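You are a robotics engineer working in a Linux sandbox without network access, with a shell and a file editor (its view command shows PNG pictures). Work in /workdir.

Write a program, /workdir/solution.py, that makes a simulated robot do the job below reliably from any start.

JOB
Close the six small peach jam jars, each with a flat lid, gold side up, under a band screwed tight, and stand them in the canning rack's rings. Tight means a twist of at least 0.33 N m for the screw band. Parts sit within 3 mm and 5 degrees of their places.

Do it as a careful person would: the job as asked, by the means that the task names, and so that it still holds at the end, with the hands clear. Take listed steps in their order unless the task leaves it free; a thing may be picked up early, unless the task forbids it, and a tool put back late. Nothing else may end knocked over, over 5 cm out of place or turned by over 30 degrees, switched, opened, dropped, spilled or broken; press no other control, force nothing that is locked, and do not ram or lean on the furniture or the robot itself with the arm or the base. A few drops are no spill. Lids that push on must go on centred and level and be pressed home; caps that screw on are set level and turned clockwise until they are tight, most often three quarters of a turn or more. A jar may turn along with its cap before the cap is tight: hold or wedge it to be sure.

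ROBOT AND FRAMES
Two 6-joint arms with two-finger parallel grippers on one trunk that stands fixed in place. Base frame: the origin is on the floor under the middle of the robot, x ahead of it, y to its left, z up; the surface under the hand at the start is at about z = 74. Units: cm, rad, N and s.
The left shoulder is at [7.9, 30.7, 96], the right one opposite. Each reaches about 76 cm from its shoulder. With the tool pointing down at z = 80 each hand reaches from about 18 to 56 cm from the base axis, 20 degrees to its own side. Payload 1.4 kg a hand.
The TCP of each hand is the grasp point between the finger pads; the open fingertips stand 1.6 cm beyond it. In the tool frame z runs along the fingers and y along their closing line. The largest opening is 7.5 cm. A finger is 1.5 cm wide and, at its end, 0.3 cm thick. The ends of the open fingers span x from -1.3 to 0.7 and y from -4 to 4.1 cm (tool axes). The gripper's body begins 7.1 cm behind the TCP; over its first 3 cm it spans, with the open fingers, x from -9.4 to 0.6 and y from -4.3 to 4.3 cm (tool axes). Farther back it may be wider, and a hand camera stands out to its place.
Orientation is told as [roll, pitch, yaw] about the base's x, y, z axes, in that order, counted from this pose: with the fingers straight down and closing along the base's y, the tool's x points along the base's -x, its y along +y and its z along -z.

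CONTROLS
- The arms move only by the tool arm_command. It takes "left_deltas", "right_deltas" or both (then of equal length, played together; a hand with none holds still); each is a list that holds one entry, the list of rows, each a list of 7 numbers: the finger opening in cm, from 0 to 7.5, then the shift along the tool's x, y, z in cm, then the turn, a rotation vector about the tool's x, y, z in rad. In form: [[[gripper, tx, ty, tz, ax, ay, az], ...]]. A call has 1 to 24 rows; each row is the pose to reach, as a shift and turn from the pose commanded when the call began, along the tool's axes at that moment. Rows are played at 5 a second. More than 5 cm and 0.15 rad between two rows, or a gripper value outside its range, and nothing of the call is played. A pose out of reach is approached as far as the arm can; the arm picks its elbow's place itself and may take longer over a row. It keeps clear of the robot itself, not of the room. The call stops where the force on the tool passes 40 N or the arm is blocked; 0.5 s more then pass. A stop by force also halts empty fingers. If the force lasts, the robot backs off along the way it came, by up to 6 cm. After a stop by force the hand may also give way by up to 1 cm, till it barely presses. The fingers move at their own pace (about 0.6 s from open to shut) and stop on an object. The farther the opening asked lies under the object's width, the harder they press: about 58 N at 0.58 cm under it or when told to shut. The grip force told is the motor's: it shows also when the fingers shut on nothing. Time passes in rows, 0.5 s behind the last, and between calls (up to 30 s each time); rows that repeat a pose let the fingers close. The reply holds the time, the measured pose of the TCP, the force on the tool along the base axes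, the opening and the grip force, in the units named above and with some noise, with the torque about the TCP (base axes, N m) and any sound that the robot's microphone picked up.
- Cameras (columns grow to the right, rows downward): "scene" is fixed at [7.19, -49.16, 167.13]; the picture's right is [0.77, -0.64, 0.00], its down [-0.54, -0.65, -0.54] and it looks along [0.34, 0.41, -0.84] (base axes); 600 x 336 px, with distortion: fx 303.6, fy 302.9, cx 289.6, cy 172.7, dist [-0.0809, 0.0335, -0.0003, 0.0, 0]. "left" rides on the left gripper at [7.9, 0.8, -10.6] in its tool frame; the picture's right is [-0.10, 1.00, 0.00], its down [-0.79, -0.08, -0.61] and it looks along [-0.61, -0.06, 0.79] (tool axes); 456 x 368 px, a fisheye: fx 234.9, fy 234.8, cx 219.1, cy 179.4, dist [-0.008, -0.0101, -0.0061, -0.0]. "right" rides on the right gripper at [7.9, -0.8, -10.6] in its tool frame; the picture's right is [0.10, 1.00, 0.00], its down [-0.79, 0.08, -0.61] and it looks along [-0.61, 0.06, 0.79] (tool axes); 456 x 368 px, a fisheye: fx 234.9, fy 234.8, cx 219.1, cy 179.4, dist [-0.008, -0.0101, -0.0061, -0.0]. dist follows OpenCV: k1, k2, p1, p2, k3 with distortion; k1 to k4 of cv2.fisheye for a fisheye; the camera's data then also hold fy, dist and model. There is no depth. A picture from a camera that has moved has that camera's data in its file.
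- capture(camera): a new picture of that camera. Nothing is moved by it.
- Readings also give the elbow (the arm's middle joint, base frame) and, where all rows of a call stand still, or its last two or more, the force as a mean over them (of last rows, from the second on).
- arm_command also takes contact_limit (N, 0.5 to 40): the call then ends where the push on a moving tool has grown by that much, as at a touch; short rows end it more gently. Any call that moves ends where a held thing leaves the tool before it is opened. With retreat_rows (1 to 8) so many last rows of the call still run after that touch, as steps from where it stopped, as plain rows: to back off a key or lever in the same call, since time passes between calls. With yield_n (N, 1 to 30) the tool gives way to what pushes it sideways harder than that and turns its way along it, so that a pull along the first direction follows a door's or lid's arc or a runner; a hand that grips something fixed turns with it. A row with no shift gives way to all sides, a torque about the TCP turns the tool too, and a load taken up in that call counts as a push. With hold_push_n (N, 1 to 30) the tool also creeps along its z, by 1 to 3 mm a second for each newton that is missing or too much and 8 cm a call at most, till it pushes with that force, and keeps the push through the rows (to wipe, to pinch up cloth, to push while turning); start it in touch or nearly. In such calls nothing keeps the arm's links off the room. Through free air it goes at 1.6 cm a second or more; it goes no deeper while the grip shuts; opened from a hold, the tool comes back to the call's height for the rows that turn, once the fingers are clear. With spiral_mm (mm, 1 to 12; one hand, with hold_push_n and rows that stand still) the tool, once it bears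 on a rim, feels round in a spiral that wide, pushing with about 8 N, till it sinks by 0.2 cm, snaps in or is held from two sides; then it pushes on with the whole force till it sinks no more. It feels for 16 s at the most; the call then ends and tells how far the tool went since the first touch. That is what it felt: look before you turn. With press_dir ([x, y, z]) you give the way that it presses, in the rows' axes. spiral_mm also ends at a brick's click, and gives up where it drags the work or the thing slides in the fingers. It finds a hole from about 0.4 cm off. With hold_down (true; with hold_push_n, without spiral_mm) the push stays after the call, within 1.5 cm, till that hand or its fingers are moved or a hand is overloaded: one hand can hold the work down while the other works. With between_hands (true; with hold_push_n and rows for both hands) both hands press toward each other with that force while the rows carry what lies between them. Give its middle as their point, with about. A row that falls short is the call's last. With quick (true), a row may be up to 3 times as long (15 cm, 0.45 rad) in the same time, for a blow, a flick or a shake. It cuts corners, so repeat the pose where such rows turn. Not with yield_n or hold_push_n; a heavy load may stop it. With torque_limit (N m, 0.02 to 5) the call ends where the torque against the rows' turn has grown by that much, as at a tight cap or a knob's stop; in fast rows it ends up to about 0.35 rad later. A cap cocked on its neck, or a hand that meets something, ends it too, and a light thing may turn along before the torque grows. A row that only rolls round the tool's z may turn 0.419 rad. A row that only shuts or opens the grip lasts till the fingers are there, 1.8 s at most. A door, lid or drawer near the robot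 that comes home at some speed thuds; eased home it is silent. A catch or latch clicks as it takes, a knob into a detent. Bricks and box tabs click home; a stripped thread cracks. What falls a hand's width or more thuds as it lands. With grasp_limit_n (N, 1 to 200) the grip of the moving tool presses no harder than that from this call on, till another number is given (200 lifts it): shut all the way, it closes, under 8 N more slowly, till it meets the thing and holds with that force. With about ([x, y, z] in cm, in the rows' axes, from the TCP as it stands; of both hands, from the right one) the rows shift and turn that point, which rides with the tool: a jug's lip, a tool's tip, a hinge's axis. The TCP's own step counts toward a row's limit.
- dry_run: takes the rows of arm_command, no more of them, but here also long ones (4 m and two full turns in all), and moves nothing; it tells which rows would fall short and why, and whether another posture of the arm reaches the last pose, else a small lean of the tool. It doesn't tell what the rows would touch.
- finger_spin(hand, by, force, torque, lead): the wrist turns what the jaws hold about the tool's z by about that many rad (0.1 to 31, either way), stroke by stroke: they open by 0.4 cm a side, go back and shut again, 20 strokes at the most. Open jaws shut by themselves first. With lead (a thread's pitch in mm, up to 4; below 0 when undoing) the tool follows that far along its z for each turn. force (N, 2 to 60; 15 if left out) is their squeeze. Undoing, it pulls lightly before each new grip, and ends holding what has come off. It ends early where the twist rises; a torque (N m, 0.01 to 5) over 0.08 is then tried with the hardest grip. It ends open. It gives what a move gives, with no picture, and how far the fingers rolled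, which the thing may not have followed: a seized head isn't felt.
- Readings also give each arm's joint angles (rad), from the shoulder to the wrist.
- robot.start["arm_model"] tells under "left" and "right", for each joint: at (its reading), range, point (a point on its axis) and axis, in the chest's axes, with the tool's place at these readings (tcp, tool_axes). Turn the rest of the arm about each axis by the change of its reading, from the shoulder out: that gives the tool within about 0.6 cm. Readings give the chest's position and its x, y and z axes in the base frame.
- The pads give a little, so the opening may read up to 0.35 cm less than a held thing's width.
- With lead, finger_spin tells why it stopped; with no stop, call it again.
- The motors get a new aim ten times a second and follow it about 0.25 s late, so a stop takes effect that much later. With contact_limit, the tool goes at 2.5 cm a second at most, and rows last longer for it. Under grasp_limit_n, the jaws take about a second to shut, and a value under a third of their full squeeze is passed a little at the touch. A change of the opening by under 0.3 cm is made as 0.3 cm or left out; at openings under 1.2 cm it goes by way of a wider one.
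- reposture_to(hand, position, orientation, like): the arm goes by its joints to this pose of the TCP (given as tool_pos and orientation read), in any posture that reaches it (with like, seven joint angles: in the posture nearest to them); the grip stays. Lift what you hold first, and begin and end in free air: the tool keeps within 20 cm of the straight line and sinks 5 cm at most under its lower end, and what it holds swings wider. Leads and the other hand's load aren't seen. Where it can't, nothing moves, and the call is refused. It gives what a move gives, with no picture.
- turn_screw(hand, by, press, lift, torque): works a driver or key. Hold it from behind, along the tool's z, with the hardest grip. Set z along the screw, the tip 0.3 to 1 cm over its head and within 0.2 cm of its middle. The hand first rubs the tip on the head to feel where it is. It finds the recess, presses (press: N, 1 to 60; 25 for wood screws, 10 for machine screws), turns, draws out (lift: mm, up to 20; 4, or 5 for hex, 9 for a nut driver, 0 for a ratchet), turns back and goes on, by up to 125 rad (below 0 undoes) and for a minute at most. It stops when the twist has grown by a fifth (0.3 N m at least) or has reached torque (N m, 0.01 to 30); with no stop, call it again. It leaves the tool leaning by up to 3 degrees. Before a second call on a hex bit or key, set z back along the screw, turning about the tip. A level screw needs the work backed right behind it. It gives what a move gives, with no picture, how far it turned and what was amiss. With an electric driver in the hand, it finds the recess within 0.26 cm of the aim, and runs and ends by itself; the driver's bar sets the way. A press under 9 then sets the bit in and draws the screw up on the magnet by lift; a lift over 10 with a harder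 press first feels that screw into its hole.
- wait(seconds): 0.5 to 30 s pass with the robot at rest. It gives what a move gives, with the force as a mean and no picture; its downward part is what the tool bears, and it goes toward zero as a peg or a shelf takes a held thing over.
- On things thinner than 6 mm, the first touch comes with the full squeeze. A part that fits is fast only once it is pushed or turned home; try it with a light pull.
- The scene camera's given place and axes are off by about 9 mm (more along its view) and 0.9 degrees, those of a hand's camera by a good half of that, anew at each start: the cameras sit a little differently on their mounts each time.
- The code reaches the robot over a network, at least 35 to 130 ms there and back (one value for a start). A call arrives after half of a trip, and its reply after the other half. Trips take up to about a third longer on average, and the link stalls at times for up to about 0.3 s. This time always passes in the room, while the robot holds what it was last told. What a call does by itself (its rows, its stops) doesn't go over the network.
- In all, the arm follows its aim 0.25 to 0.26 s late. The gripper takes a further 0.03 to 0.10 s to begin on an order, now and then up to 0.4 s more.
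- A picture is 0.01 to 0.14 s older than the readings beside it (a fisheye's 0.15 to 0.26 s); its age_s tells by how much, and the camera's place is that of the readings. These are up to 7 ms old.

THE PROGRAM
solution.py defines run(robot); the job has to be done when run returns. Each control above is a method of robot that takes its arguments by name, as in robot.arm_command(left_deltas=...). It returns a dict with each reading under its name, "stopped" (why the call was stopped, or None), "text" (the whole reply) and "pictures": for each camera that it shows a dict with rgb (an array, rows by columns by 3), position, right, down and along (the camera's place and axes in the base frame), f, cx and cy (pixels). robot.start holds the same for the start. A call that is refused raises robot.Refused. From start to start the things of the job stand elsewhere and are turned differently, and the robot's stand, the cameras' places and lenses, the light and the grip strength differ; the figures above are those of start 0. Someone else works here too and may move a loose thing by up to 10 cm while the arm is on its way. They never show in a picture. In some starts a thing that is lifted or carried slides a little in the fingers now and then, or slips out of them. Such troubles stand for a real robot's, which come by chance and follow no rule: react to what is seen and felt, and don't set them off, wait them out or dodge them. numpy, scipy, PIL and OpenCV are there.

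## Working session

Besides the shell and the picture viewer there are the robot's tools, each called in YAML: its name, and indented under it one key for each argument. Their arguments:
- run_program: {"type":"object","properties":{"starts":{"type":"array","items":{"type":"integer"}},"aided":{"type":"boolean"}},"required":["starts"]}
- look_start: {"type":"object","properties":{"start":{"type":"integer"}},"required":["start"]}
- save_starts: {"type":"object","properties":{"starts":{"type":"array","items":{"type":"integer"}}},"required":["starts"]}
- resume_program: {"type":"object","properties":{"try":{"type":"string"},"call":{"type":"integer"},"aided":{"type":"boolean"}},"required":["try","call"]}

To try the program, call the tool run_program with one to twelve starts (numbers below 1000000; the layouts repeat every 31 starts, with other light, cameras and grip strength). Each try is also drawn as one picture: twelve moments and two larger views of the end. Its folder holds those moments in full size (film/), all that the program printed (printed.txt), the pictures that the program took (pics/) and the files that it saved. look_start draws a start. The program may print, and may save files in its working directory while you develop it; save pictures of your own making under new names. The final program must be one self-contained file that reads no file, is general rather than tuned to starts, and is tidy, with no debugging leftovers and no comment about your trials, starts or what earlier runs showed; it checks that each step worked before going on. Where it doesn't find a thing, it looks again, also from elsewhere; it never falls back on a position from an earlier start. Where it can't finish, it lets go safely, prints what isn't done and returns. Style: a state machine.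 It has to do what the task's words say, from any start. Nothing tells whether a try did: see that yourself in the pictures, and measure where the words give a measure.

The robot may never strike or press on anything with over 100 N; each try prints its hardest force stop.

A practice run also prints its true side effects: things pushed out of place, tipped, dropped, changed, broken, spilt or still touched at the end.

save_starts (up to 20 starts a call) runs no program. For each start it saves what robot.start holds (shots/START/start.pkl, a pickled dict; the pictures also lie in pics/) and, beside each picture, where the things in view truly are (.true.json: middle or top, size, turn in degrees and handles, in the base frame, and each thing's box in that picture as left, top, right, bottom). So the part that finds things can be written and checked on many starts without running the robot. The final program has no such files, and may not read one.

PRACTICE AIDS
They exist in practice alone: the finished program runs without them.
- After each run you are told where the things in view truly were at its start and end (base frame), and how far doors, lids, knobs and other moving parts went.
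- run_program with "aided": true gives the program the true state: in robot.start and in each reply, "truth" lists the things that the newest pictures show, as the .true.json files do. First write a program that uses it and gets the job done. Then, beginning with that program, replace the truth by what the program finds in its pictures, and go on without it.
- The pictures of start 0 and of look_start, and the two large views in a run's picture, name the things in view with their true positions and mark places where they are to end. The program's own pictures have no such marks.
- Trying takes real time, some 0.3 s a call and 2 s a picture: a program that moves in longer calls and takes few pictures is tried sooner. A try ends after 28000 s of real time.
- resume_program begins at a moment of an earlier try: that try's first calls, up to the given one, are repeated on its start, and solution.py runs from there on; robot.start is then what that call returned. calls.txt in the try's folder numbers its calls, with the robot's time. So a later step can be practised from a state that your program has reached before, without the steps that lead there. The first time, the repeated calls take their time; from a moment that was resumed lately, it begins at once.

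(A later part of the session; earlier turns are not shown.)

```bash
cd /workdir && wc -l src/*.py && ls runs | tail -30 && cat tmp/tr.sh
```

```text
   199 src/a_geometry.py
   274 src/b_vision.py
   289 src/c_arm.py
   180 src/d_things.py
   370 src/e_plan.py
   118 src/f_survey.py
   341 src/g_skills.py
    99 src/h_choose.py
   227 src/i_job.py
  2097 total
027_start11
027_start13
027_start14
027_start18
027_start2
027_start3
027_start5
027_start7
028_start10
028_start11
028_start13
028_start14
028_start18
028_start3
028_start4
028_start6
028_start7
028_start8
029_start0
029_start1
029_start10
029_start12
029_start13
029_start15
029_start16
029_start17
029_start18
029_start19
029_start7
029_start9
#!/bin/bash
# tr.sh run from to [grep-v pattern]
awk -v a=${2:-0} -v b=${3:-99999} '{n=$1+0; if($1 ~ /^[0-9]+$/) k=n} k>=a && k<=b' /workdir/runs/$1/trace.txt | grep -Ev "${4:-^$}" | sed -E 's/  +/ /g; s/\[ /[/g; s/ \]/]/g; s/true-est /T/; s/([ \[-])0\./\1./g; s/\/1\.00//; s/ t0$//; s/(\.[0-9]{2})[0-9]+/\1/g' | cut -c1-150
```

```bash
cd /workdir && cat src/c_arm.py
```

```text
# ---------------------------------------------------------------- one arm

OPEN = 7.5
BASE_PITCH = -0.015      # the arms' feet usually stand tilted back by this much
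FINGERTIPS = np.array([[0.63, -3.86, 1.12], [0.63, 3.86, 1.12]])    # their corners seen by the camera


class Setback(Exception):
    """A step did not work; the state machine looks again and decides anew."""


def strides(poses, speed, turn):
    """How many rows it takes from each pose to the next, at up to speed cm and turn rad a row."""
    steps = np.diff(poses, axis=0)
    return np.maximum(np.linalg.norm(steps[:, :3, 3], axis=1) / speed,
                      np.linalg.norm(steps[:, :3, :3], axis=(1, 2)) / np.sqrt(2) / turn) + 1e-6


def paced(way, speed):
    """Rows along a way (the pose for each share of it) that start and end gently, at up to speed cm a row."""
    cruise = int(np.ceil(6 * strides(way(np.linspace(0, 1, 7)), speed, 0.125).max()))
    paces = np.array([0.3, 0.7] + [1.0] * (cruise - 2) + [0.7, 0.3] if cruise > 1 else [0.6, 0.4])
    return way(np.cumsum(paces) / paces.sum())


def line(A, B, speed):
    return paced(lambda share: between(A, B, share), speed)


class Arm:
    """An arm with its camera. Poses are true ones, as far as the calibration knows them."""

    def __init__(self, link, name):
        self.link, self.name = link, name
        start = link.reply
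        self.chain = Chain(start["arm_model"][name], frame(np.array(start["chest axes"]).T, start["chest position"]))
        self.mount = self.read_mount = inverse(self.read_pose) @ Picture(start["pictures"][name]).read_pose
        self.hidden = None              # the pixels that the hand itself covers
        self.opening = OPEN
        self.load = 0.0                 # N, the weight that the hand bears
        self.aim = None                 # the commanded pose, while the hand presses
        self.hold = None
        self.rack_views, self.greys = [], []

    def reading(self, what):
        return self.link.reply[f"{self.name}_{what}"]

    @property
    def read_pose(self):
        R = Rotation.from_euler("xyz", self.reading("orientation")).as_matrix()
        return frame(R @ TOOL_DOWN, self.reading("tool_pos"))

    @property
    def joints(self):
        return self.chain.read_joints(self.read_pose)

    @property
    def pose(self):
        return self.chain.true_pose(self.joints, self.load)

    @property
    def width(self):
        return self.reading("finger_gap")

    @property
    def force(self):
        """What the hand feels beside its load."""
        return self.reading("contact_force") + self.load * Z

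    @property
    def touches(self):
        return self.force[2] > 5.5 or np.linalg.norm(self.force) > 12.0

    @property
    def held_pose(self):
        return self.pose @ self.hold.in_tool

    @property
    def unburdened(self):
        """Whether a lifted jar still stands on something, as its missing weight tells."""
        return self.load > 0 and self.force[2] > 2.4 and self.held_pose[2, 3] < TABLE + 5.5

    def look(self):
        time.sleep(0.5)                 # pictures are older than the readings, so the arm must have come to rest
        picture = Picture(self.link.call("capture", camera=self.name)["pictures"][self.name], hidden=self.hidden)
        picture.joints = self.chain.read_joints(picture.read_pose @ inverse(self.read_mount))
        picture.tool = self.chain.true_pose(picture.joints, self.load)
        picture.pose = picture.tool @ self.mount
        return picture

    def sweep(self, A, B, speed):
        """Rows from A to B on which all joints move evenly."""
        chain = self.chain
        a, b = chain.read_joints(inverse(chain.base) @ np.array([A, B]))
        return paced(lambda share: chain.base @ chain.read_pose(a + np.outer(share, b - a)), speed)

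    def play(self, poses, push=None, twist=0.0, load=None, **limit):
        """Follow the poses row by row; tells whether the given limit ended the move.

        The soft joints are aimed beyond the poses, so that they bear the load (N) and the fingertips press
        straight down with push (N, one number or one for each pose) and twist clockwise (N m)."""
        chain, poses = self.chain, np.array(poses)
        if not chain.reaches(poses, margin=-0.1, bend=0.02).all():
            raise Setback(f"a pose is out of the {self.name} arm's reach")
        origin = chain.aim(self.joints, -self.load) if self.aim is None else self.aim
        loads = np.interp(np.arange(len(poses)), [-1, min(3, len(poses) - 1)],
                          [self.load, self.load if load is None else load])
        aims = chain.aim(chain.true_joints(poses, loads), (0.0 if push is None else push) - loads, twist)
        aims = np.array([origin, *aims])
        counts = np.ceil(strides(aims, 4.5, 0.14))
        aims = np.vstack([between(A, B, np.arange(1, n + 1) / n) for A, B, n in zip(aims, aims[1:], counts)])
        self.aim, self.load = None, loads[-1]
        for first in range(0, len(aims), 24):
            part = aims[first:first + 24]
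            steps = inverse(origin) @ part
            if self.rows(np.c_[steps[:, :3, 3], rotvec(steps[:, :3, :3])], **limit):
                return True
            if push is not None and "out of reach" in self.link.reply["text"]:
                raise Setback(f"the {self.name} arm cannot press there")
            origin = part[-1]
        if np.linalg.norm((self.pose - poses[-1])[:3, 3]) > 4.0:
            raise Setback(f"the {self.name} arm has fallen short")
        self.aim = None if push is None else origin
        return False

    def rows(self, rows, **options):
        rows = [[float(v) for v in (self.opening, *row)] for row in rows]
        reply = self.link.call("arm_command", **{f"{self.name}_deltas": [rows]}, **options)
        stopped = reply["stopped"]
        if stopped and not ("torque_limit" in options and "torque" in stopped):
            raise Setback(stopped)
        return bool(stopped)

    def move(self, goal, speed=1.0, **options):
        """Go straight to the goal and come to rest there."""
        self.play([*line(self.pose, goal, speed), goal, goal], **options)

    def rise(self, height, **options):
        """Go up, and in toward the shoulder as far as a stretched arm needs to."""
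        heading = about("z", self.chain.heading_to(self.pose[:3, 3]))[:, 0]
        goals = shifted(self.pose, height * Z - np.outer([0.0, 0.7, 1.4, 2.1], heading))
        self.move(next(iter(goals[self.chain.bend(goals) > 0.45]), goals[-1]), **options)

    def is_at(self, goal, within):
        """Whether the hand, or the foot of what it holds, is this near the goal: forward, sideways and up."""
        point = np.zeros(3) if self.hold is None else self.hold.in_tool[:3, 3]
        error = np.array([np.cross(goal[:3, 1], Z), goal[:3, 1], Z]) @ apply(goal - self.pose, point)
        return np.all(np.abs(error) < within) and np.linalg.norm(rotvec(goal[:3, :3] @ self.pose[:3, :3].T)) < 0.015

    def settle(self, goal, within, tries=4):
        """Creep to the goal until the hand is there, or touches something."""
        for _ in range(tries):
            if self.is_at(goal, within) or self.touches:
                break
            self.move(goal)

    def descend(self, goal, step):
        """Go straight down in short steps, each of which mends the drift of the last; tells whether the way was free."""
        height = self.pose[2, 3] - goal[2, 3]
        for rest in np.linspace(height, 0, max(int(np.ceil(height / step)), 1) + 1)[1:]:
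            self.move(raised(goal, rest), 0.6)
            if self.touches:
                return False
        return True

    def relax(self):
        """Stop pressing."""
        if self.aim is not None:
            self.play([self.pose] * 2, push=0.0)
            self.aim = None
        for _ in range(5):
            if self.force[2] > 5.5:
                self.rise(0.5)

    def grip(self, opening, force=200):
        self.opening = opening
        self.rows(np.zeros((2, 6)), grasp_limit_n=force)

    # ---- calibration on the rack's grid of holes

    def note_rack(self, picture):
        """Keep what a picture tells of the camera's pose over the rack's grid."""
        self.greys.append(picture.bright)
        found = find_holes(picture)
        if found is None:
            return None
        pixels, cells, turn = found
        holes = np.c_[cells * HOLE_PITCH, np.zeros(len(cells))]
        R = rot([0, 0, turn])
        guess = inverse(frame(R, np.mean(picture.on_plane(pixels, PLATE) - holes @ R.T, axis=0))) @ picture.pose

        def moved(x):
            return guess @ frame(rot(x[3:]), x[:3])

        fit = least_squares(lambda x: (picture.image_of(apply(inverse(moved(x)), holes)) - pixels).ravel(),
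                            np.zeros(6), loss="soft_l1", f_scale=0.3)
        if np.median(np.abs(fit.fun)) > 0.25:
            return None
        camera = moved(fit.x)
        self.rack_views.append((picture.joints, camera, holes))
        return apply(picture.pose @ inverse(camera), holes)

    def calibrate(self, picture):
        """Fit the joints' offsets, the base and the camera's mount; returns the rack's pose, or None."""
        grey = np.median(self.greys, axis=0)
        tips = find_fingertips(grey, picture.image_of(apply(inverse(self.read_mount), FINGERTIPS)))
        chain, views = self.chain, self.rack_views
        joints, cameras = (np.array([view[k] for view in views]) for k in (0, 1))
        prior = np.r_[np.radians([0.3, 0.4, 2.5, 2.0, 2.5]), [0.5] * 3, [0.007] * 3, 0.6, 0.004, 0.008, 9, 9, 1]
        first = chain.true_pose(views[0][0]) @ self.mount @ inverse(views[0][1])
        first = frame(rot([0, 0, rotvec(first[:3, :3])[2]]), [*first[:2, 3], PLATE])

        def adopt(x):
            chain.offsets = np.r_[0.0, x[:5]]
            self.mount = frame(rot(x[8:11]) @ self.read_mount[:3, :3], self.read_mount[:3, 3] + x[5:8])
            R = rot([x[12], x[13] + BASE_PITCH, 0])
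            chain.base = frame(R, chain.shoulder - R @ chain.shoulder + x[11] * Z)
            return frame(rot([0, 0, x[16]]) @ first[:3, :3], first[:3, 3] + [x[14], x[15], 0])

        def align(grid):
            """For each view, the whole steps and quarter turns that lay its holes on the common grid."""
            shifts = []
            for q, camera, holes in views:
                seen = inverse(grid) @ chain.true_pose(q) @ self.mount @ inverse(camera)
                R = rot([0, 0, np.round(rotvec(seen[:3, :3])[2] / (np.pi / 2)) * np.pi / 2])
                middle = holes.mean(axis=0)
                steps = np.round((apply(seen, middle) - R @ middle) / HOLE_PITCH) * [1, 1, 0]
                shifts.append(frame(R, steps * HOLE_PITCH))
            return shifts

        def errors(x, shifts, trust):
            grid = adopt(x)
            E = inverse(chain.true_pose(joints)) @ grid @ np.array(shifts) @ cameras @ inverse(self.mount)
            misses = np.c_[trust * E[:, :3, 3] / 0.06, rotvec(E[:, :3, :3]) / 0.002].ravel()
            fingers = (picture.image_of(apply(inverse(self.mount), FINGERTIPS)) - tips).ravel() / 0.25
            return np.concatenate([misses, fingers, x / prior])

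        x = np.zeros(len(prior))
        for trust in (0.0, 0.3, 1.0):
            shifts = align(adopt(x))
            fit = least_squares(errors, x, args=(shifts, trust), loss="soft_l1", f_scale=2, x_scale=prior, max_nfev=12)
            x = fit.x
        self.misfit = float(np.sqrt(np.mean(fit.fun[:-len(prior)] ** 2)))
        self.hidden = gripper_mask(grey, tips)
        grid = adopt(x)
        rack = rack_in_grid(np.vstack([apply(shift, view[2]) for view, shift in zip(views, shifts)]))
        return None if rack is None or self.misfit > 2.5 else grid @ rack


def gripper_mask(grey, tips):
    """The pixels that the open hand hides, from the median of its pictures."""
    u, v = np.round(tips.mean(axis=0)).astype(int)
    level = (np.median(grey[v + 130:v + 170, u - 40:u + 40]) + np.median(grey[v - 60:v + 40, u - 30:u + 30])) / 2
    dark = grey < level
    dark[:int(tips[:, 1].min()) - 4] = False
    dark[v + 135:] = True
    _, labels = cv2.connectedComponents(dark.astype(np.uint8))
    return cv2.dilate((labels == labels[-1, u]).astype(np.uint8), np.ones((5, 5), np.uint8)) > 0


def rack_in_grid(holes):
    """The rack's pose in a grid of which these holes were seen, or None if they leave it open."""
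    cells = np.round(holes[:, :2] / HOLE_PITCH).astype(int)
    options = []
    for size, turn in ((HOLE_COUNT, 0.0), (HOLE_COUNT[::-1], np.pi / 2)):
        middle = np.median(cells, axis=0).astype(int) - size // 2
        for step in np.ndindex(13, 13):
            low = middle + np.array(step) - 6
            inside = np.all((cells >= low) & (cells < low + size), axis=1).sum()
            options.append((inside, *(low + (size - 1) / 2) * HOLE_PITCH, turn))
    (count, x, y, turn), (second, *_) = sorted(options, reverse=True)[:2]
    return frame(rot([0, 0, turn]), [x, y, 0]) if count >= second + 3 and count > 0.9 * len(cells) else None


class Link:
    """The robot, with its newest readings."""

    def __init__(self, robot):
        self.robot, self.reply = robot, dict(robot.start)

    def call(self, control, **arguments):
        try:
            reply = getattr(self.robot, control)(**arguments)
        except self.robot.Refused as refusal:
            raise Setback(f"{control} was refused: {refusal}") from None
        self.reply.update(reply)
        return reply
```

```bash
cd /workdir && cat src/e_plan.py
```

```text
# ---------------------------------------------------------------- planning grips and ways

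COUNT = 6
RING_TOP = TABLE + 3.2
TABLE_SPACE = (45.0, 0.0), 100.0, TABLE + 11.5      # a column that holds all the things, wherever they are
RINGS = np.array([[x, y, RACK_FLOOR - PLATE] for x in (-9.65, 0.0, 9.65) for y in (-4.8, 4.8)])
HOLD = np.array([-0.3, 0.0, 0.75])          # a held thing's axis goes through this point of the tool,
LID_HOLD = np.array([0.1, 0.0, 1.35])       # and a lid's through this one
PRESS = 8.0                                 # N, on a band while it finds its thread
TIP_CORNERS = np.array([[0.65, 0.0, 1.6], [-1.0, 0.0, 1.6]])
SIGHT = np.array([-0.26, 0.0, 0.966])       # the middle of the camera's clear view, in the tool's axes,
SIGHT_PAST = np.array([-0.14, 0.0, 0.99])   # and of its view past a held thing
LEANS = (0.3, 0.45, 0.15, 0.6, 0.75, 0.0, 0.9, 1.05, 1.2, -0.3, -0.45, -0.6)
SWINGS = np.array([0.0, 0.25, -0.25, 0.5, -0.5, 0.8, -0.8, 1.1, -1.1, 1.45, -1.45, 1.8, -1.8])
LEAST_BEND, EASY_BEND = 0.3, 0.9            # of the elbow: a stretched arm moves and feels less exactly
FULL_STROKE = np.linspace(1.9, -1.9, 20)


def hand_points():
    """Points on the open hand with its wrist and camera, in the tool's frame."""
    points = [(x, 0.0, -12.4) for x in (0.0, 2.0, 4.0, 6.0)]
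    points += product((6.9, 9.7), (-2.2, 0.0, 2.2), (-13.7, -10.8))
    for z, back, side in ((1.6, -1.0, 4.1), (0.0, -2.3, 4.3), (-2.0, -3.9, 4.7), (-3.5, -5.4, 5.4),
                          (-5.0, -9.4, 7.2), (-7.0, -9.4, 7.2), (-9.0, -9.4, 4.5)):
        across = (-side, side) if z > -6 else np.linspace(-side, side, 5)
        points += product(np.linspace(back, 0.65, int((0.65 - back) / 2.5) + 2), across, [z])
    wrist = [circle(r, z, 8) - [4.4, 0, 0] for r, z in ((3, -13), (3, -17), (3.5, -21), (4.5, -25), (4.5, -29))]
    return np.vstack([points, *wrist])


HAND = hand_points()
LEEWAY = np.minimum(0.05 + 0.15 * (1.6 - HAND[:, 2]), 0.9)


def ledge_room(points, ledge):
    return np.maximum(points[..., 0] - ledge, np.abs(points[..., 2] - np.mean(LEDGE_LEVELS)) - np.ptp(LEDGE_LEVELS) / 2)


class Hold:
    """A thing and its pose in the tool's frame."""

    def __init__(self, thing, lean, tip=None):
        self.thing, self.lean = thing, lean
        R = tool_axes(0.0, lean)
        if tip is None:
            tip = thing.kind.tip if thing.place[2] > BOARD else max(thing.kind.tip, 0.1)
        point = LID_HOLD if thing.kind is FLAT_LID and lean > 0 else HOLD
        self.in_tool = frame(R.T, point + R[2] * (min((TIP_CORNERS - point) @ R[2]) - tip))
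        self.origin = None              # the place and the swing at which it was taken
        self.slid = 0.0                 # how much lower it may hang

    def pose(self, arm, place, swing):
        """The tool's pose with the thing upright at this place, swung off the line from the shoulder."""
        return frame(about("z", arm.chain.heading_to(place) + swing), place) @ inverse(self.in_tool)

    @property
    def points(self):
        kind = self.thing.kind
        return apply(self.in_tool, np.vstack([circle(kind.radius, z, 12) for z in np.linspace(0, kind.height, 3)]))


@dataclass
class Move:
    """A plan to carry a thing to a place."""
    arm: Arm
    hold: Hold
    pick: float         # the tool's swing where it takes the thing
    place: np.ndarray
    drop: float         # and where it puts it


def covered_kind(known, looks_banded, spare_bands):
    """How far on a covered jar is. A band is hard to tell from afar, so the number of loose ones must agree."""
    if known is OPEN_JAR or (known is BANDED_JAR and not looks_banded and spare_bands > 0):
        return LIDDED_JAR
    return BANDED_JAR if known is LIDDED_JAR and looks_banded and spare_bands < 0 else known


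class Scene:
    """What stands on the table and round it, and the free ways between."""

    def __init__(self):
        self.rack, self.ledge = upright([60.0, 8.0, PLATE]), LEDGE      # until they are measured
        self.things = []
        self.posts = []
        self.barriers = []              # upright columns to keep out of: place, radius and top
        self.footholds = []             # every place where a thing has stood: the table is there

    def of(self, *kinds):
        return [thing for thing in self.things if thing.kind in kinds]

    @property
    def rings(self):
        return apply(self.rack, RINGS)

    def ring_at(self, place):
        return next((ring for ring in self.rings if gap(ring, place) < 2.0), None)

    def standing(self, place):
        """The place at the nearest of the levels on which things stand there."""
        levels = np.array([TABLE if self.ring_at(place) is None else RACK_FLOOR, POST, TABLE + LID_SEAT])
        return np.r_[place[:2], levels[np.argmin(np.abs(levels - place[2]))]]

    @property
    def front(self):
        """From this x on, a carried thing is surely over the table."""
        return min((mark[0] for mark in self.footholds + self.posts), default=0.0) - 1.0

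    def update(self, known, seen):
        """Take over what a survey has found, with what is known of those things; tells whether all were found."""
        jars = [thing for thing in seen if thing.kind in JARS][:COUNT]
        spare_bands = sum(thing.kind is SCREW_BAND for thing in seen) - sum(old.kind in JARS[:2] for old in known)
        for thing in sorted(seen, key=lambda thing: min((gap(thing.place, old.place) for old in known), default=0)):
            alike = [old for old in known if old.kind is thing.kind or (old.kind in JARS and thing.kind in JARS)]
            old = min(alike, key=lambda old: gap(old.place, thing.place), default=None)
            if old is None or gap(old.place, thing.place) > 12.0:
                old = Thing(BANDED_JAR if thing.kind is CLOSED_JAR else thing.kind, thing.place)
            known = [other for other in known if other is not old]
            if thing.kind in JARS[1:]:
                thing.kind = covered_kind(old.kind, thing.kind is CLOSED_JAR, spare_bands)
            thing.troubles, thing.off = old.troubles, old.off if gap(old.place, thing.place) < 0.8 else None
        for jar in jars:
            jar.place[2] = TABLE if self.ring_at(jar.place) is None else RACK_FLOOR
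        lids, bands = (COUNT - sum(jar.kind in kinds for jar in jars) for kinds in (JARS[1:], JARS[2:]))
        loose = [thing for thing in seen if thing.kind is FLAT_LID][:lids] + [thing for thing in seen if thing.kind is SCREW_BAND][:bands]
        self.things = jars + loose
        for thing in self.things:
            marks = self.posts if thing.place[2] > BOARD else self.footholds
            if all(gap(thing.place, mark) > 3.0 for mark in marks):
                marks.append(thing.place)
        return len(self.things) == COUNT + lids + bands

    @contextmanager
    def keeping_out(self, place, radius, top):
        self.barriers.append((place, radius, top))
        try:
            yield
        finally:
            self.barriers.pop()

    @contextmanager
    def supposing(self, thing, place, kind=None):
        """For planning ahead: the scene with one thing elsewhere, or further on."""
        before = thing.place, thing.kind
        thing.place, thing.kind = place, kind or thing.kind
        try:
            yield
        finally:
            thing.place, thing.kind = before

    def room(self, points, without=None, floor=True):
        """How far each point is from the nearest obstacle, but for the thing left out."""
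        x, y, z = np.moveaxis(points, -1, 0).copy()
        along, across, _ = np.moveaxis(np.abs(apply(inverse(self.rack), points)), -1, 0)
        rack = np.minimum(np.maximum(along - 14.2, across - 9.2), np.maximum(along - 17, across - 4))
        room = np.minimum.reduce([
            np.maximum(rack, z - RING_TOP),
            ledge_room(points, self.ledge),
            np.maximum(np.interp(y, *self.back()) + 0.4 * (z - TABLE) - x, np.abs(y - self.rack[1, 3]) - 38),
            z - TABLE + (0 if floor else 99)])
        columns = [(thing.place, thing.kind.radius, thing.top[2]) for thing in self.things if thing is not without]
        columns += [(post, 6.3, BOARD) for post in self.posts] + [((6, side), 6.4, 106.0) for side in (-30, 30)]
        low, high = np.array([[x.min(), y.min(), z.min()], [x.max(), y.max(), z.max()]]) + [[-3], [3]]
        for (u, v, *_), radius, top in columns + self.barriers:
            if low[2] < top and low[0] - radius < u < high[0] + radius and low[1] - radius < v < high[1] + radius:
                room = np.minimum(room, np.maximum(np.sqrt((x - u) ** 2 + (y - v) ** 2) - radius, z - top))
        return room

    def back(self):
        """For each y, the x up to which the table is free: the card stands behind the rack and the things."""
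        ys = np.arange(-60.0, 80.0, 2.0)
        marks = np.array([self.rack[:3, 3], *self.footholds, *self.posts])
        behind_things = np.where(np.abs(ys[:, None] - marks[:, 1]) < 11, marks[:, 0] + 6.0, 0).max(axis=1)
        return ys, np.maximum(behind_things, self.rack[0, 3] + np.abs(self.rack[0, :2]) @ [16.0, 9.2] + 5.5)

    def allows(self, arm, poses, without=None, margin=0.0, bend=LEAST_BEND, push=0.0):
        """For each run of poses: whether the arm reaches them all and the hand touches nothing there.

        The robot also refuses aims that lie in its own body, as they may while the hand presses."""
        good = arm.chain.reaches(poses, bend=bend).all(axis=-1)
        if good.any():
            poses = poses[good].reshape(-1, 4, 4)
            free = self.room(apply(poses, HAND), without) >= LEEWAY + margin
            free &= ledge_room(apply(arm.chain.aim(arm.chain.true_joints(poses), push), HAND), LEDGE) > 0.1 * push
            good[good] = free.reshape(good.sum(), -1).all(axis=1)
        return good

    def swings(self, arm, hold, place, bend=LEAST_BEND):
        """The swings at which the hand can come down to hold a thing at this place, and lift it."""
        heights = np.linspace(0, max(self.lift(place), hold.thing.kind.hover) + 0.8, 3)
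        poses = np.stack([raised(hold.pose(arm, place, SWINGS), height) for height in heights], axis=1)
        return list(SWINGS[self.allows(arm, poses, hold.thing, bend=bend)])

    def lead(self, arm, hold, swing):
        """How far in front of a band, or behind it, the fingers can come down: they only just span its middle."""
        goal, kind = hold.pose(arm, hold.thing.place, swing), hold.thing.kind
        leads = np.outer([2.5, 2.0, -3.2, 1.5, 0.0] if kind.radius > 3.5 else [0.0], np.cross(goal[:3, 1], Z))
        ways = shifted(goal, leads[:, None] + np.outer([kind.hover + 0.5, kind.height - kind.tip - 0.6], Z))
        return next(iter(leads[self.allows(arm, ways, hold.thing, bend=0.55)]), leads[-1])

    def stroke(self, arm, hold, place, without, height=0.0, **demands):
        """The longest clockwise run of swings through which the hand can turn what it holds at this place."""
        poses = hold.pose(arm, place, FULL_STROKE)
        good = self.allows(arm, np.stack([poses, raised(poses, height)], axis=1), without, **demands)
        runs = np.split(np.arange(len(good)), np.flatnonzero(~good))
        return max((list(FULL_STROKE[run[good[run]]]) for run in runs), key=len)

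    def lifted(self, arm, hold, place, swing):
        """The pose at which a thing is just clear of its place, and of the ledge."""
        forward = max(0.0, self.ledge + hold.thing.kind.radius + 1.8 - place[0])
        return shifted(hold.pose(arm, place, swing), [forward, 0.0, self.lift(place)])

    def lift(self, place):
        return 2.5 if self.ring_at(place) is None else RING_TOP + 1.3 - RACK_FLOOR

    def clearance(self, poses, ends, hold, spare=1.8):
        """For each pose of a way: whether the hand and its load have room to spare, and whether they at least pass."""
        points, load = (HAND, None) if hold is None else (np.vstack([HAND, hold.points]), hold.thing)
        least, room = (self.room(apply(T, points), load).min(axis=-1) for T in (ends, poses))
        travelled = np.linalg.norm(poses[..., None, :3, 3] - ends[:, :3, 3], axis=-1)
        return [room + 0.15 >= np.minimum(wish, spare) for wish in ((least + 0.15 * travelled).min(axis=-1), least.min())]

    def low_route(self, arm, start, goal, hold):
        """The rows that carry a jar close over the table, round the other jars rather than over them, or None."""
        chain, jar, ends = arm.chain, hold.thing, np.array([start, goal])
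        held = ends @ hold.in_tool
        places = held[:, :3, 3]
        if jar.kind not in JARS or places[:, 2].max() > RING_TOP + 2.5 or gap(*places) < 3.0:
            return None
        swings = np.angle((held[:, 0, 0] + 1j * held[:, 1, 0]) / np.exp(1j * chain.heading_to(places)))

        def poses_at(spots):
            behind, ahead = gap(spots, places[0]), gap(spots, places[1])
            return hold.pose(arm, spots, (swings[0] * ahead + swings[1] * behind) / (ahead + behind))

        cells = AREA[::4, ::4] + (RING_TOP + 1.8) * Z
        free = (cells[..., 0] > self.front) & chain.reaches(poses_at(cells), margin=0.2)
        free |= gap(cells[:, :, None], places).min(axis=-1) < 3.0
        costs = np.full(free.shape, np.inf)
        low, high = (self.clearance(poses_at(cells[free] + rise * Z), ends, hold)[0] for rise in (0.0, 7.5))
        costs[free] = np.select([low, high], [1.0, 8.0], 60.0)
        path = cheapest_path(cells, costs + 2 * ramp(self.room(cells + 6 * Z, jar), 7.5, 5.0), *places)
        if path is None:
            return None
        levels, run = np.arange(2.5, 17.0, 0.5), np.r_[0, np.cumsum(gap(path[1:], path[:-1]))]
        path[:, 2] = TABLE
        roomy = self.clearance(poses_at(path[:, None] + levels[:, None] * Z), ends, hold)[0]
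        needs = np.where(roomy, levels[0], levels + 0.5).max(axis=1)
        path[:, 2] += np.max(needs - 0.8 * np.maximum(np.abs(run - run[:, None]) - 2.0, 0), axis=1)

        def way(share):
            return poses_at(np.stack([np.interp(share * run[-1], run, values) for values in path.T], axis=-1))

        first, last = way(np.array([0.0, 1.0]))
        rows = np.vstack([line(start, first, 1.5), paced(way, 2.0), line(last, goal, 1.5)])
        passable = chain.reaches(rows, 0.02, 0.15) & self.clearance(rows, ends, hold, 1.3)[1]
        return rows if passable.all() and roomy[:, -1].all() else None

    def route(self, arm, start, goal, hold=None):
        """The rows of the lowest free way over the things from start to goal, or None."""
        chain, ends = arm.chain, np.array([start, goal])
        heavy = hold is not None and hold.thing.kind in JARS
        radii = chain.distance_to(ends[:, :3, 3])

        def over(T, level, limit):
            """T at this level, drawn in to this radius and leant forward as far as the reach demands."""
            out, radius = (T[:3, 3] - chain.shoulder) * [1, 1, 0], chain.distance_to(T[:3, 3])
            place = [*(chain.shoulder + out * np.clip(radius, 23, limit) / radius)[:2], level]
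            leans = np.outer(np.arange(0.0, 0.35 if heavy else 0.8, 0.1), np.cross(out, Z) / radius)
            poses = frame(Rotation.from_rotvec(leans).as_matrix() @ T[:3, :3], place)
            return next(iter(poses[chain.reaches(poses, margin=0.02, bend=0.2)]), None)

        def straight_up(T, level):
            """A load is raised and lowered straight, so that it would fall back on its place if it slipped."""
            poses = raised(T, np.linspace(level - T[2, 3], 0, 8) if hold else [0.0])
            return next(iter(poses[chain.reaches(poses, margin=0.02, bend=0.2)]), T)

        makeshifts = []
        for rise, limit in [(None, 99), *product((0, 3, 6, 9, 12, 16), (99, 60, 52, 44, 36))]:
            if radii.max() < limit < 99:
                continue
            marks, level = [start, goal], ends[:, 2, 3].max() + (rise or 0)
            if rise is not None:
                marks[1:1] = straight_up(start, level), *(over(T, level, limit) for T in ends), straight_up(goal, level)
                if any(T is None for T in marks):
                    continue
            marks = [A for A, B in zip(marks, marks[1:]) if A is start or np.linalg.norm((B - A)[:3, 3]) > 0.5] + [goal]
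            marks[1:-1] = [T for T in marks[1:-1] if np.linalg.norm((T - start)[:3, 3]) > 0.5]
            rows = np.vstack([arm.sweep(A, B, 2.5 if heavy else 3.5) for A, B in zip(marks, marks[1:])])
            roomy, passable = map(all, self.clearance(rows, ends, hold))
            over_table = hold is None or rows[:, 0, 3].min() > min(self.front, *ends[:, 0, 3]) - 1.0
            if roomy and over_table:
                return rows
            if passable:
                makeshifts.append((not roomy, not over_table, len(makeshifts), rows))
        return min(makeshifts)[-1] if makeshifts else None

    def viewpoints(self, arm, thing, distance, axes):
        """Free poses from which the camera sees the thing's top unhidden; those with the given axes first."""
        lean, swing = np.array(sorted(product(LEANS, SWINGS), key=lambda wish: abs(wish[0] - 0.1) + 0.4 * abs(wish[1]))).T
        R = np.repeat([*axes, *tool_axes(arm.chain.heading_to(thing.place) + swing, lean)], 2, axis=0)
        sights = np.outer(np.resize([distance, distance + 7], len(R)), SIGHT_PAST if arm.hold else SIGHT) + arm.mount[:3, 3]
        poses = frame(R, thing.top - np.einsum("nij,nj->ni", R, sights))
        for T in poses[arm.chain.reaches(poses)]:
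            rays = np.linspace(thing.top + circle(2.5, 0, 6), apply(T, arm.mount[:3, 3]), 20)[3:]
            if self.allows(arm, T[None, None], margin=1.2)[0] and self.room(rays, thing).min() > 0:
                yield T

    def spots(self, thing):
        """Free places on the table for a thing, with the room to spare round it."""
        low, high = np.min(self.footholds + self.posts, axis=0), np.max(self.footholds + self.posts, axis=0)
        low[0] = min(low[0], self.rack[0, 3] - np.abs(self.rack[0, :2]) @ [14.0, 9.2] + 3.0)
        xs, ys = np.arange(low[0] - 0.5, high[0], 1.0), np.arange(low[1], high[1], 1.0)
        places = np.stack(np.meshgrid(xs, ys, [TABLE]), -1).reshape(-1, 3)
        spare = np.minimum(self.room(places - 9 * Z, thing, floor=False), places[:, 0] - self.ledge) - thing.kind.radius
        return places[spare > 1.0], spare[spare > 1.0]

    def moves(self, arms, thing, places):
        """For each of these places in turn, the handiest move of the thing to it, if one of the arms can manage it.

        After trouble with the thing, the move is done another way."""
        def handy(arm, hold, place):
            swings = np.array(self.swings(arm, hold, place))
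            stretch = np.maximum(EASY_BEND - arm.chain.bend(raised(hold.pose(arm, place, swings), 4.0)), 0)
            return sorted(zip(0.6 * np.abs(swings) + 2.5 * stretch, swings))[:3]

        grips = [(arm, hold, handy(arm, hold, thing.place)) for arm, hold in product(arms, [Hold(thing, lean) for lean in LEANS])]
        grips = [grip for grip in grips if grip[2]]
        ideal = 0.3 if thing.kind in JARS else 0.0      # flat things are measured best from straight above
        for place in places if grips else ():
            options = [(a + b + abs(hold.lean - ideal) + 0.2 * arms.index(arm), Move(arm, hold, pick, place, drop))
                       for arm, hold, picks in grips for (a, pick), (b, drop) in product(picks, handy(arm, hold, place))]
            best = (move for _, move in sorted(options, key=lambda option: option[0])[:20])
            yield from list(islice(filter(self.has_route, best), 1 + thing.troubles % 4))[-1:]

    def has_route(self, move):
        arm, hold = move.arm, move.hold
        ends = self.lifted(arm, hold, hold.thing.place, move.pick), self.lifted(arm, hold, move.place, move.drop)
        return self.route(arm, *ends, hold) is not None


def cheapest_path(cells, costs, start, goal):
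    """A smooth line from start to goal through a grid of cells that cost this much to cross, or None."""
    here, there = (np.unravel_index(np.argmin(gap(cells, end)), costs.shape) for end in (start, goal))
    steps, totals = np.hypot(*np.mgrid[-1:2, -1:2]), np.full(costs.shape, np.inf)
    totals[there] = 0.0
    for _ in range(2 * max(costs.shape)):
        totals = np.minimum(totals, grey_erosion(totals, structure=-steps) + costs - 1)
    if np.isinf(totals[here]):
        return None
    path, totals = [start], np.pad(totals, 1, constant_values=np.inf)
    while here != there:
        around = totals[here[0]:here[0] + 3, here[1]:here[1] + 3] + np.where(steps > 0, steps, np.inf)
        here = tuple(np.add(here, np.unravel_index(np.argmin(around), (3, 3))) - 1)
        path.append(goal if here == there else cells[here])
    chord = np.linspace(start, goal, len(path))
    bow = gaussian_filter1d(np.vstack([-(path - chord)[:0:-1], path - chord, -(path - chord)[-2::-1]]), 1.5, axis=0)
    return chord + bow[len(path) - 1:2 * len(path) - 1]


def best_apart(places, costs, count, apart=3.0):
    """The cheapest places that are not too near each other."""
    for _ in range(count):
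        if not np.isfinite(costs).any():
            return
        place = places[np.argmin(costs)]
        costs = np.where(gap(places, place) < apart, np.inf, costs)
        yield place
```

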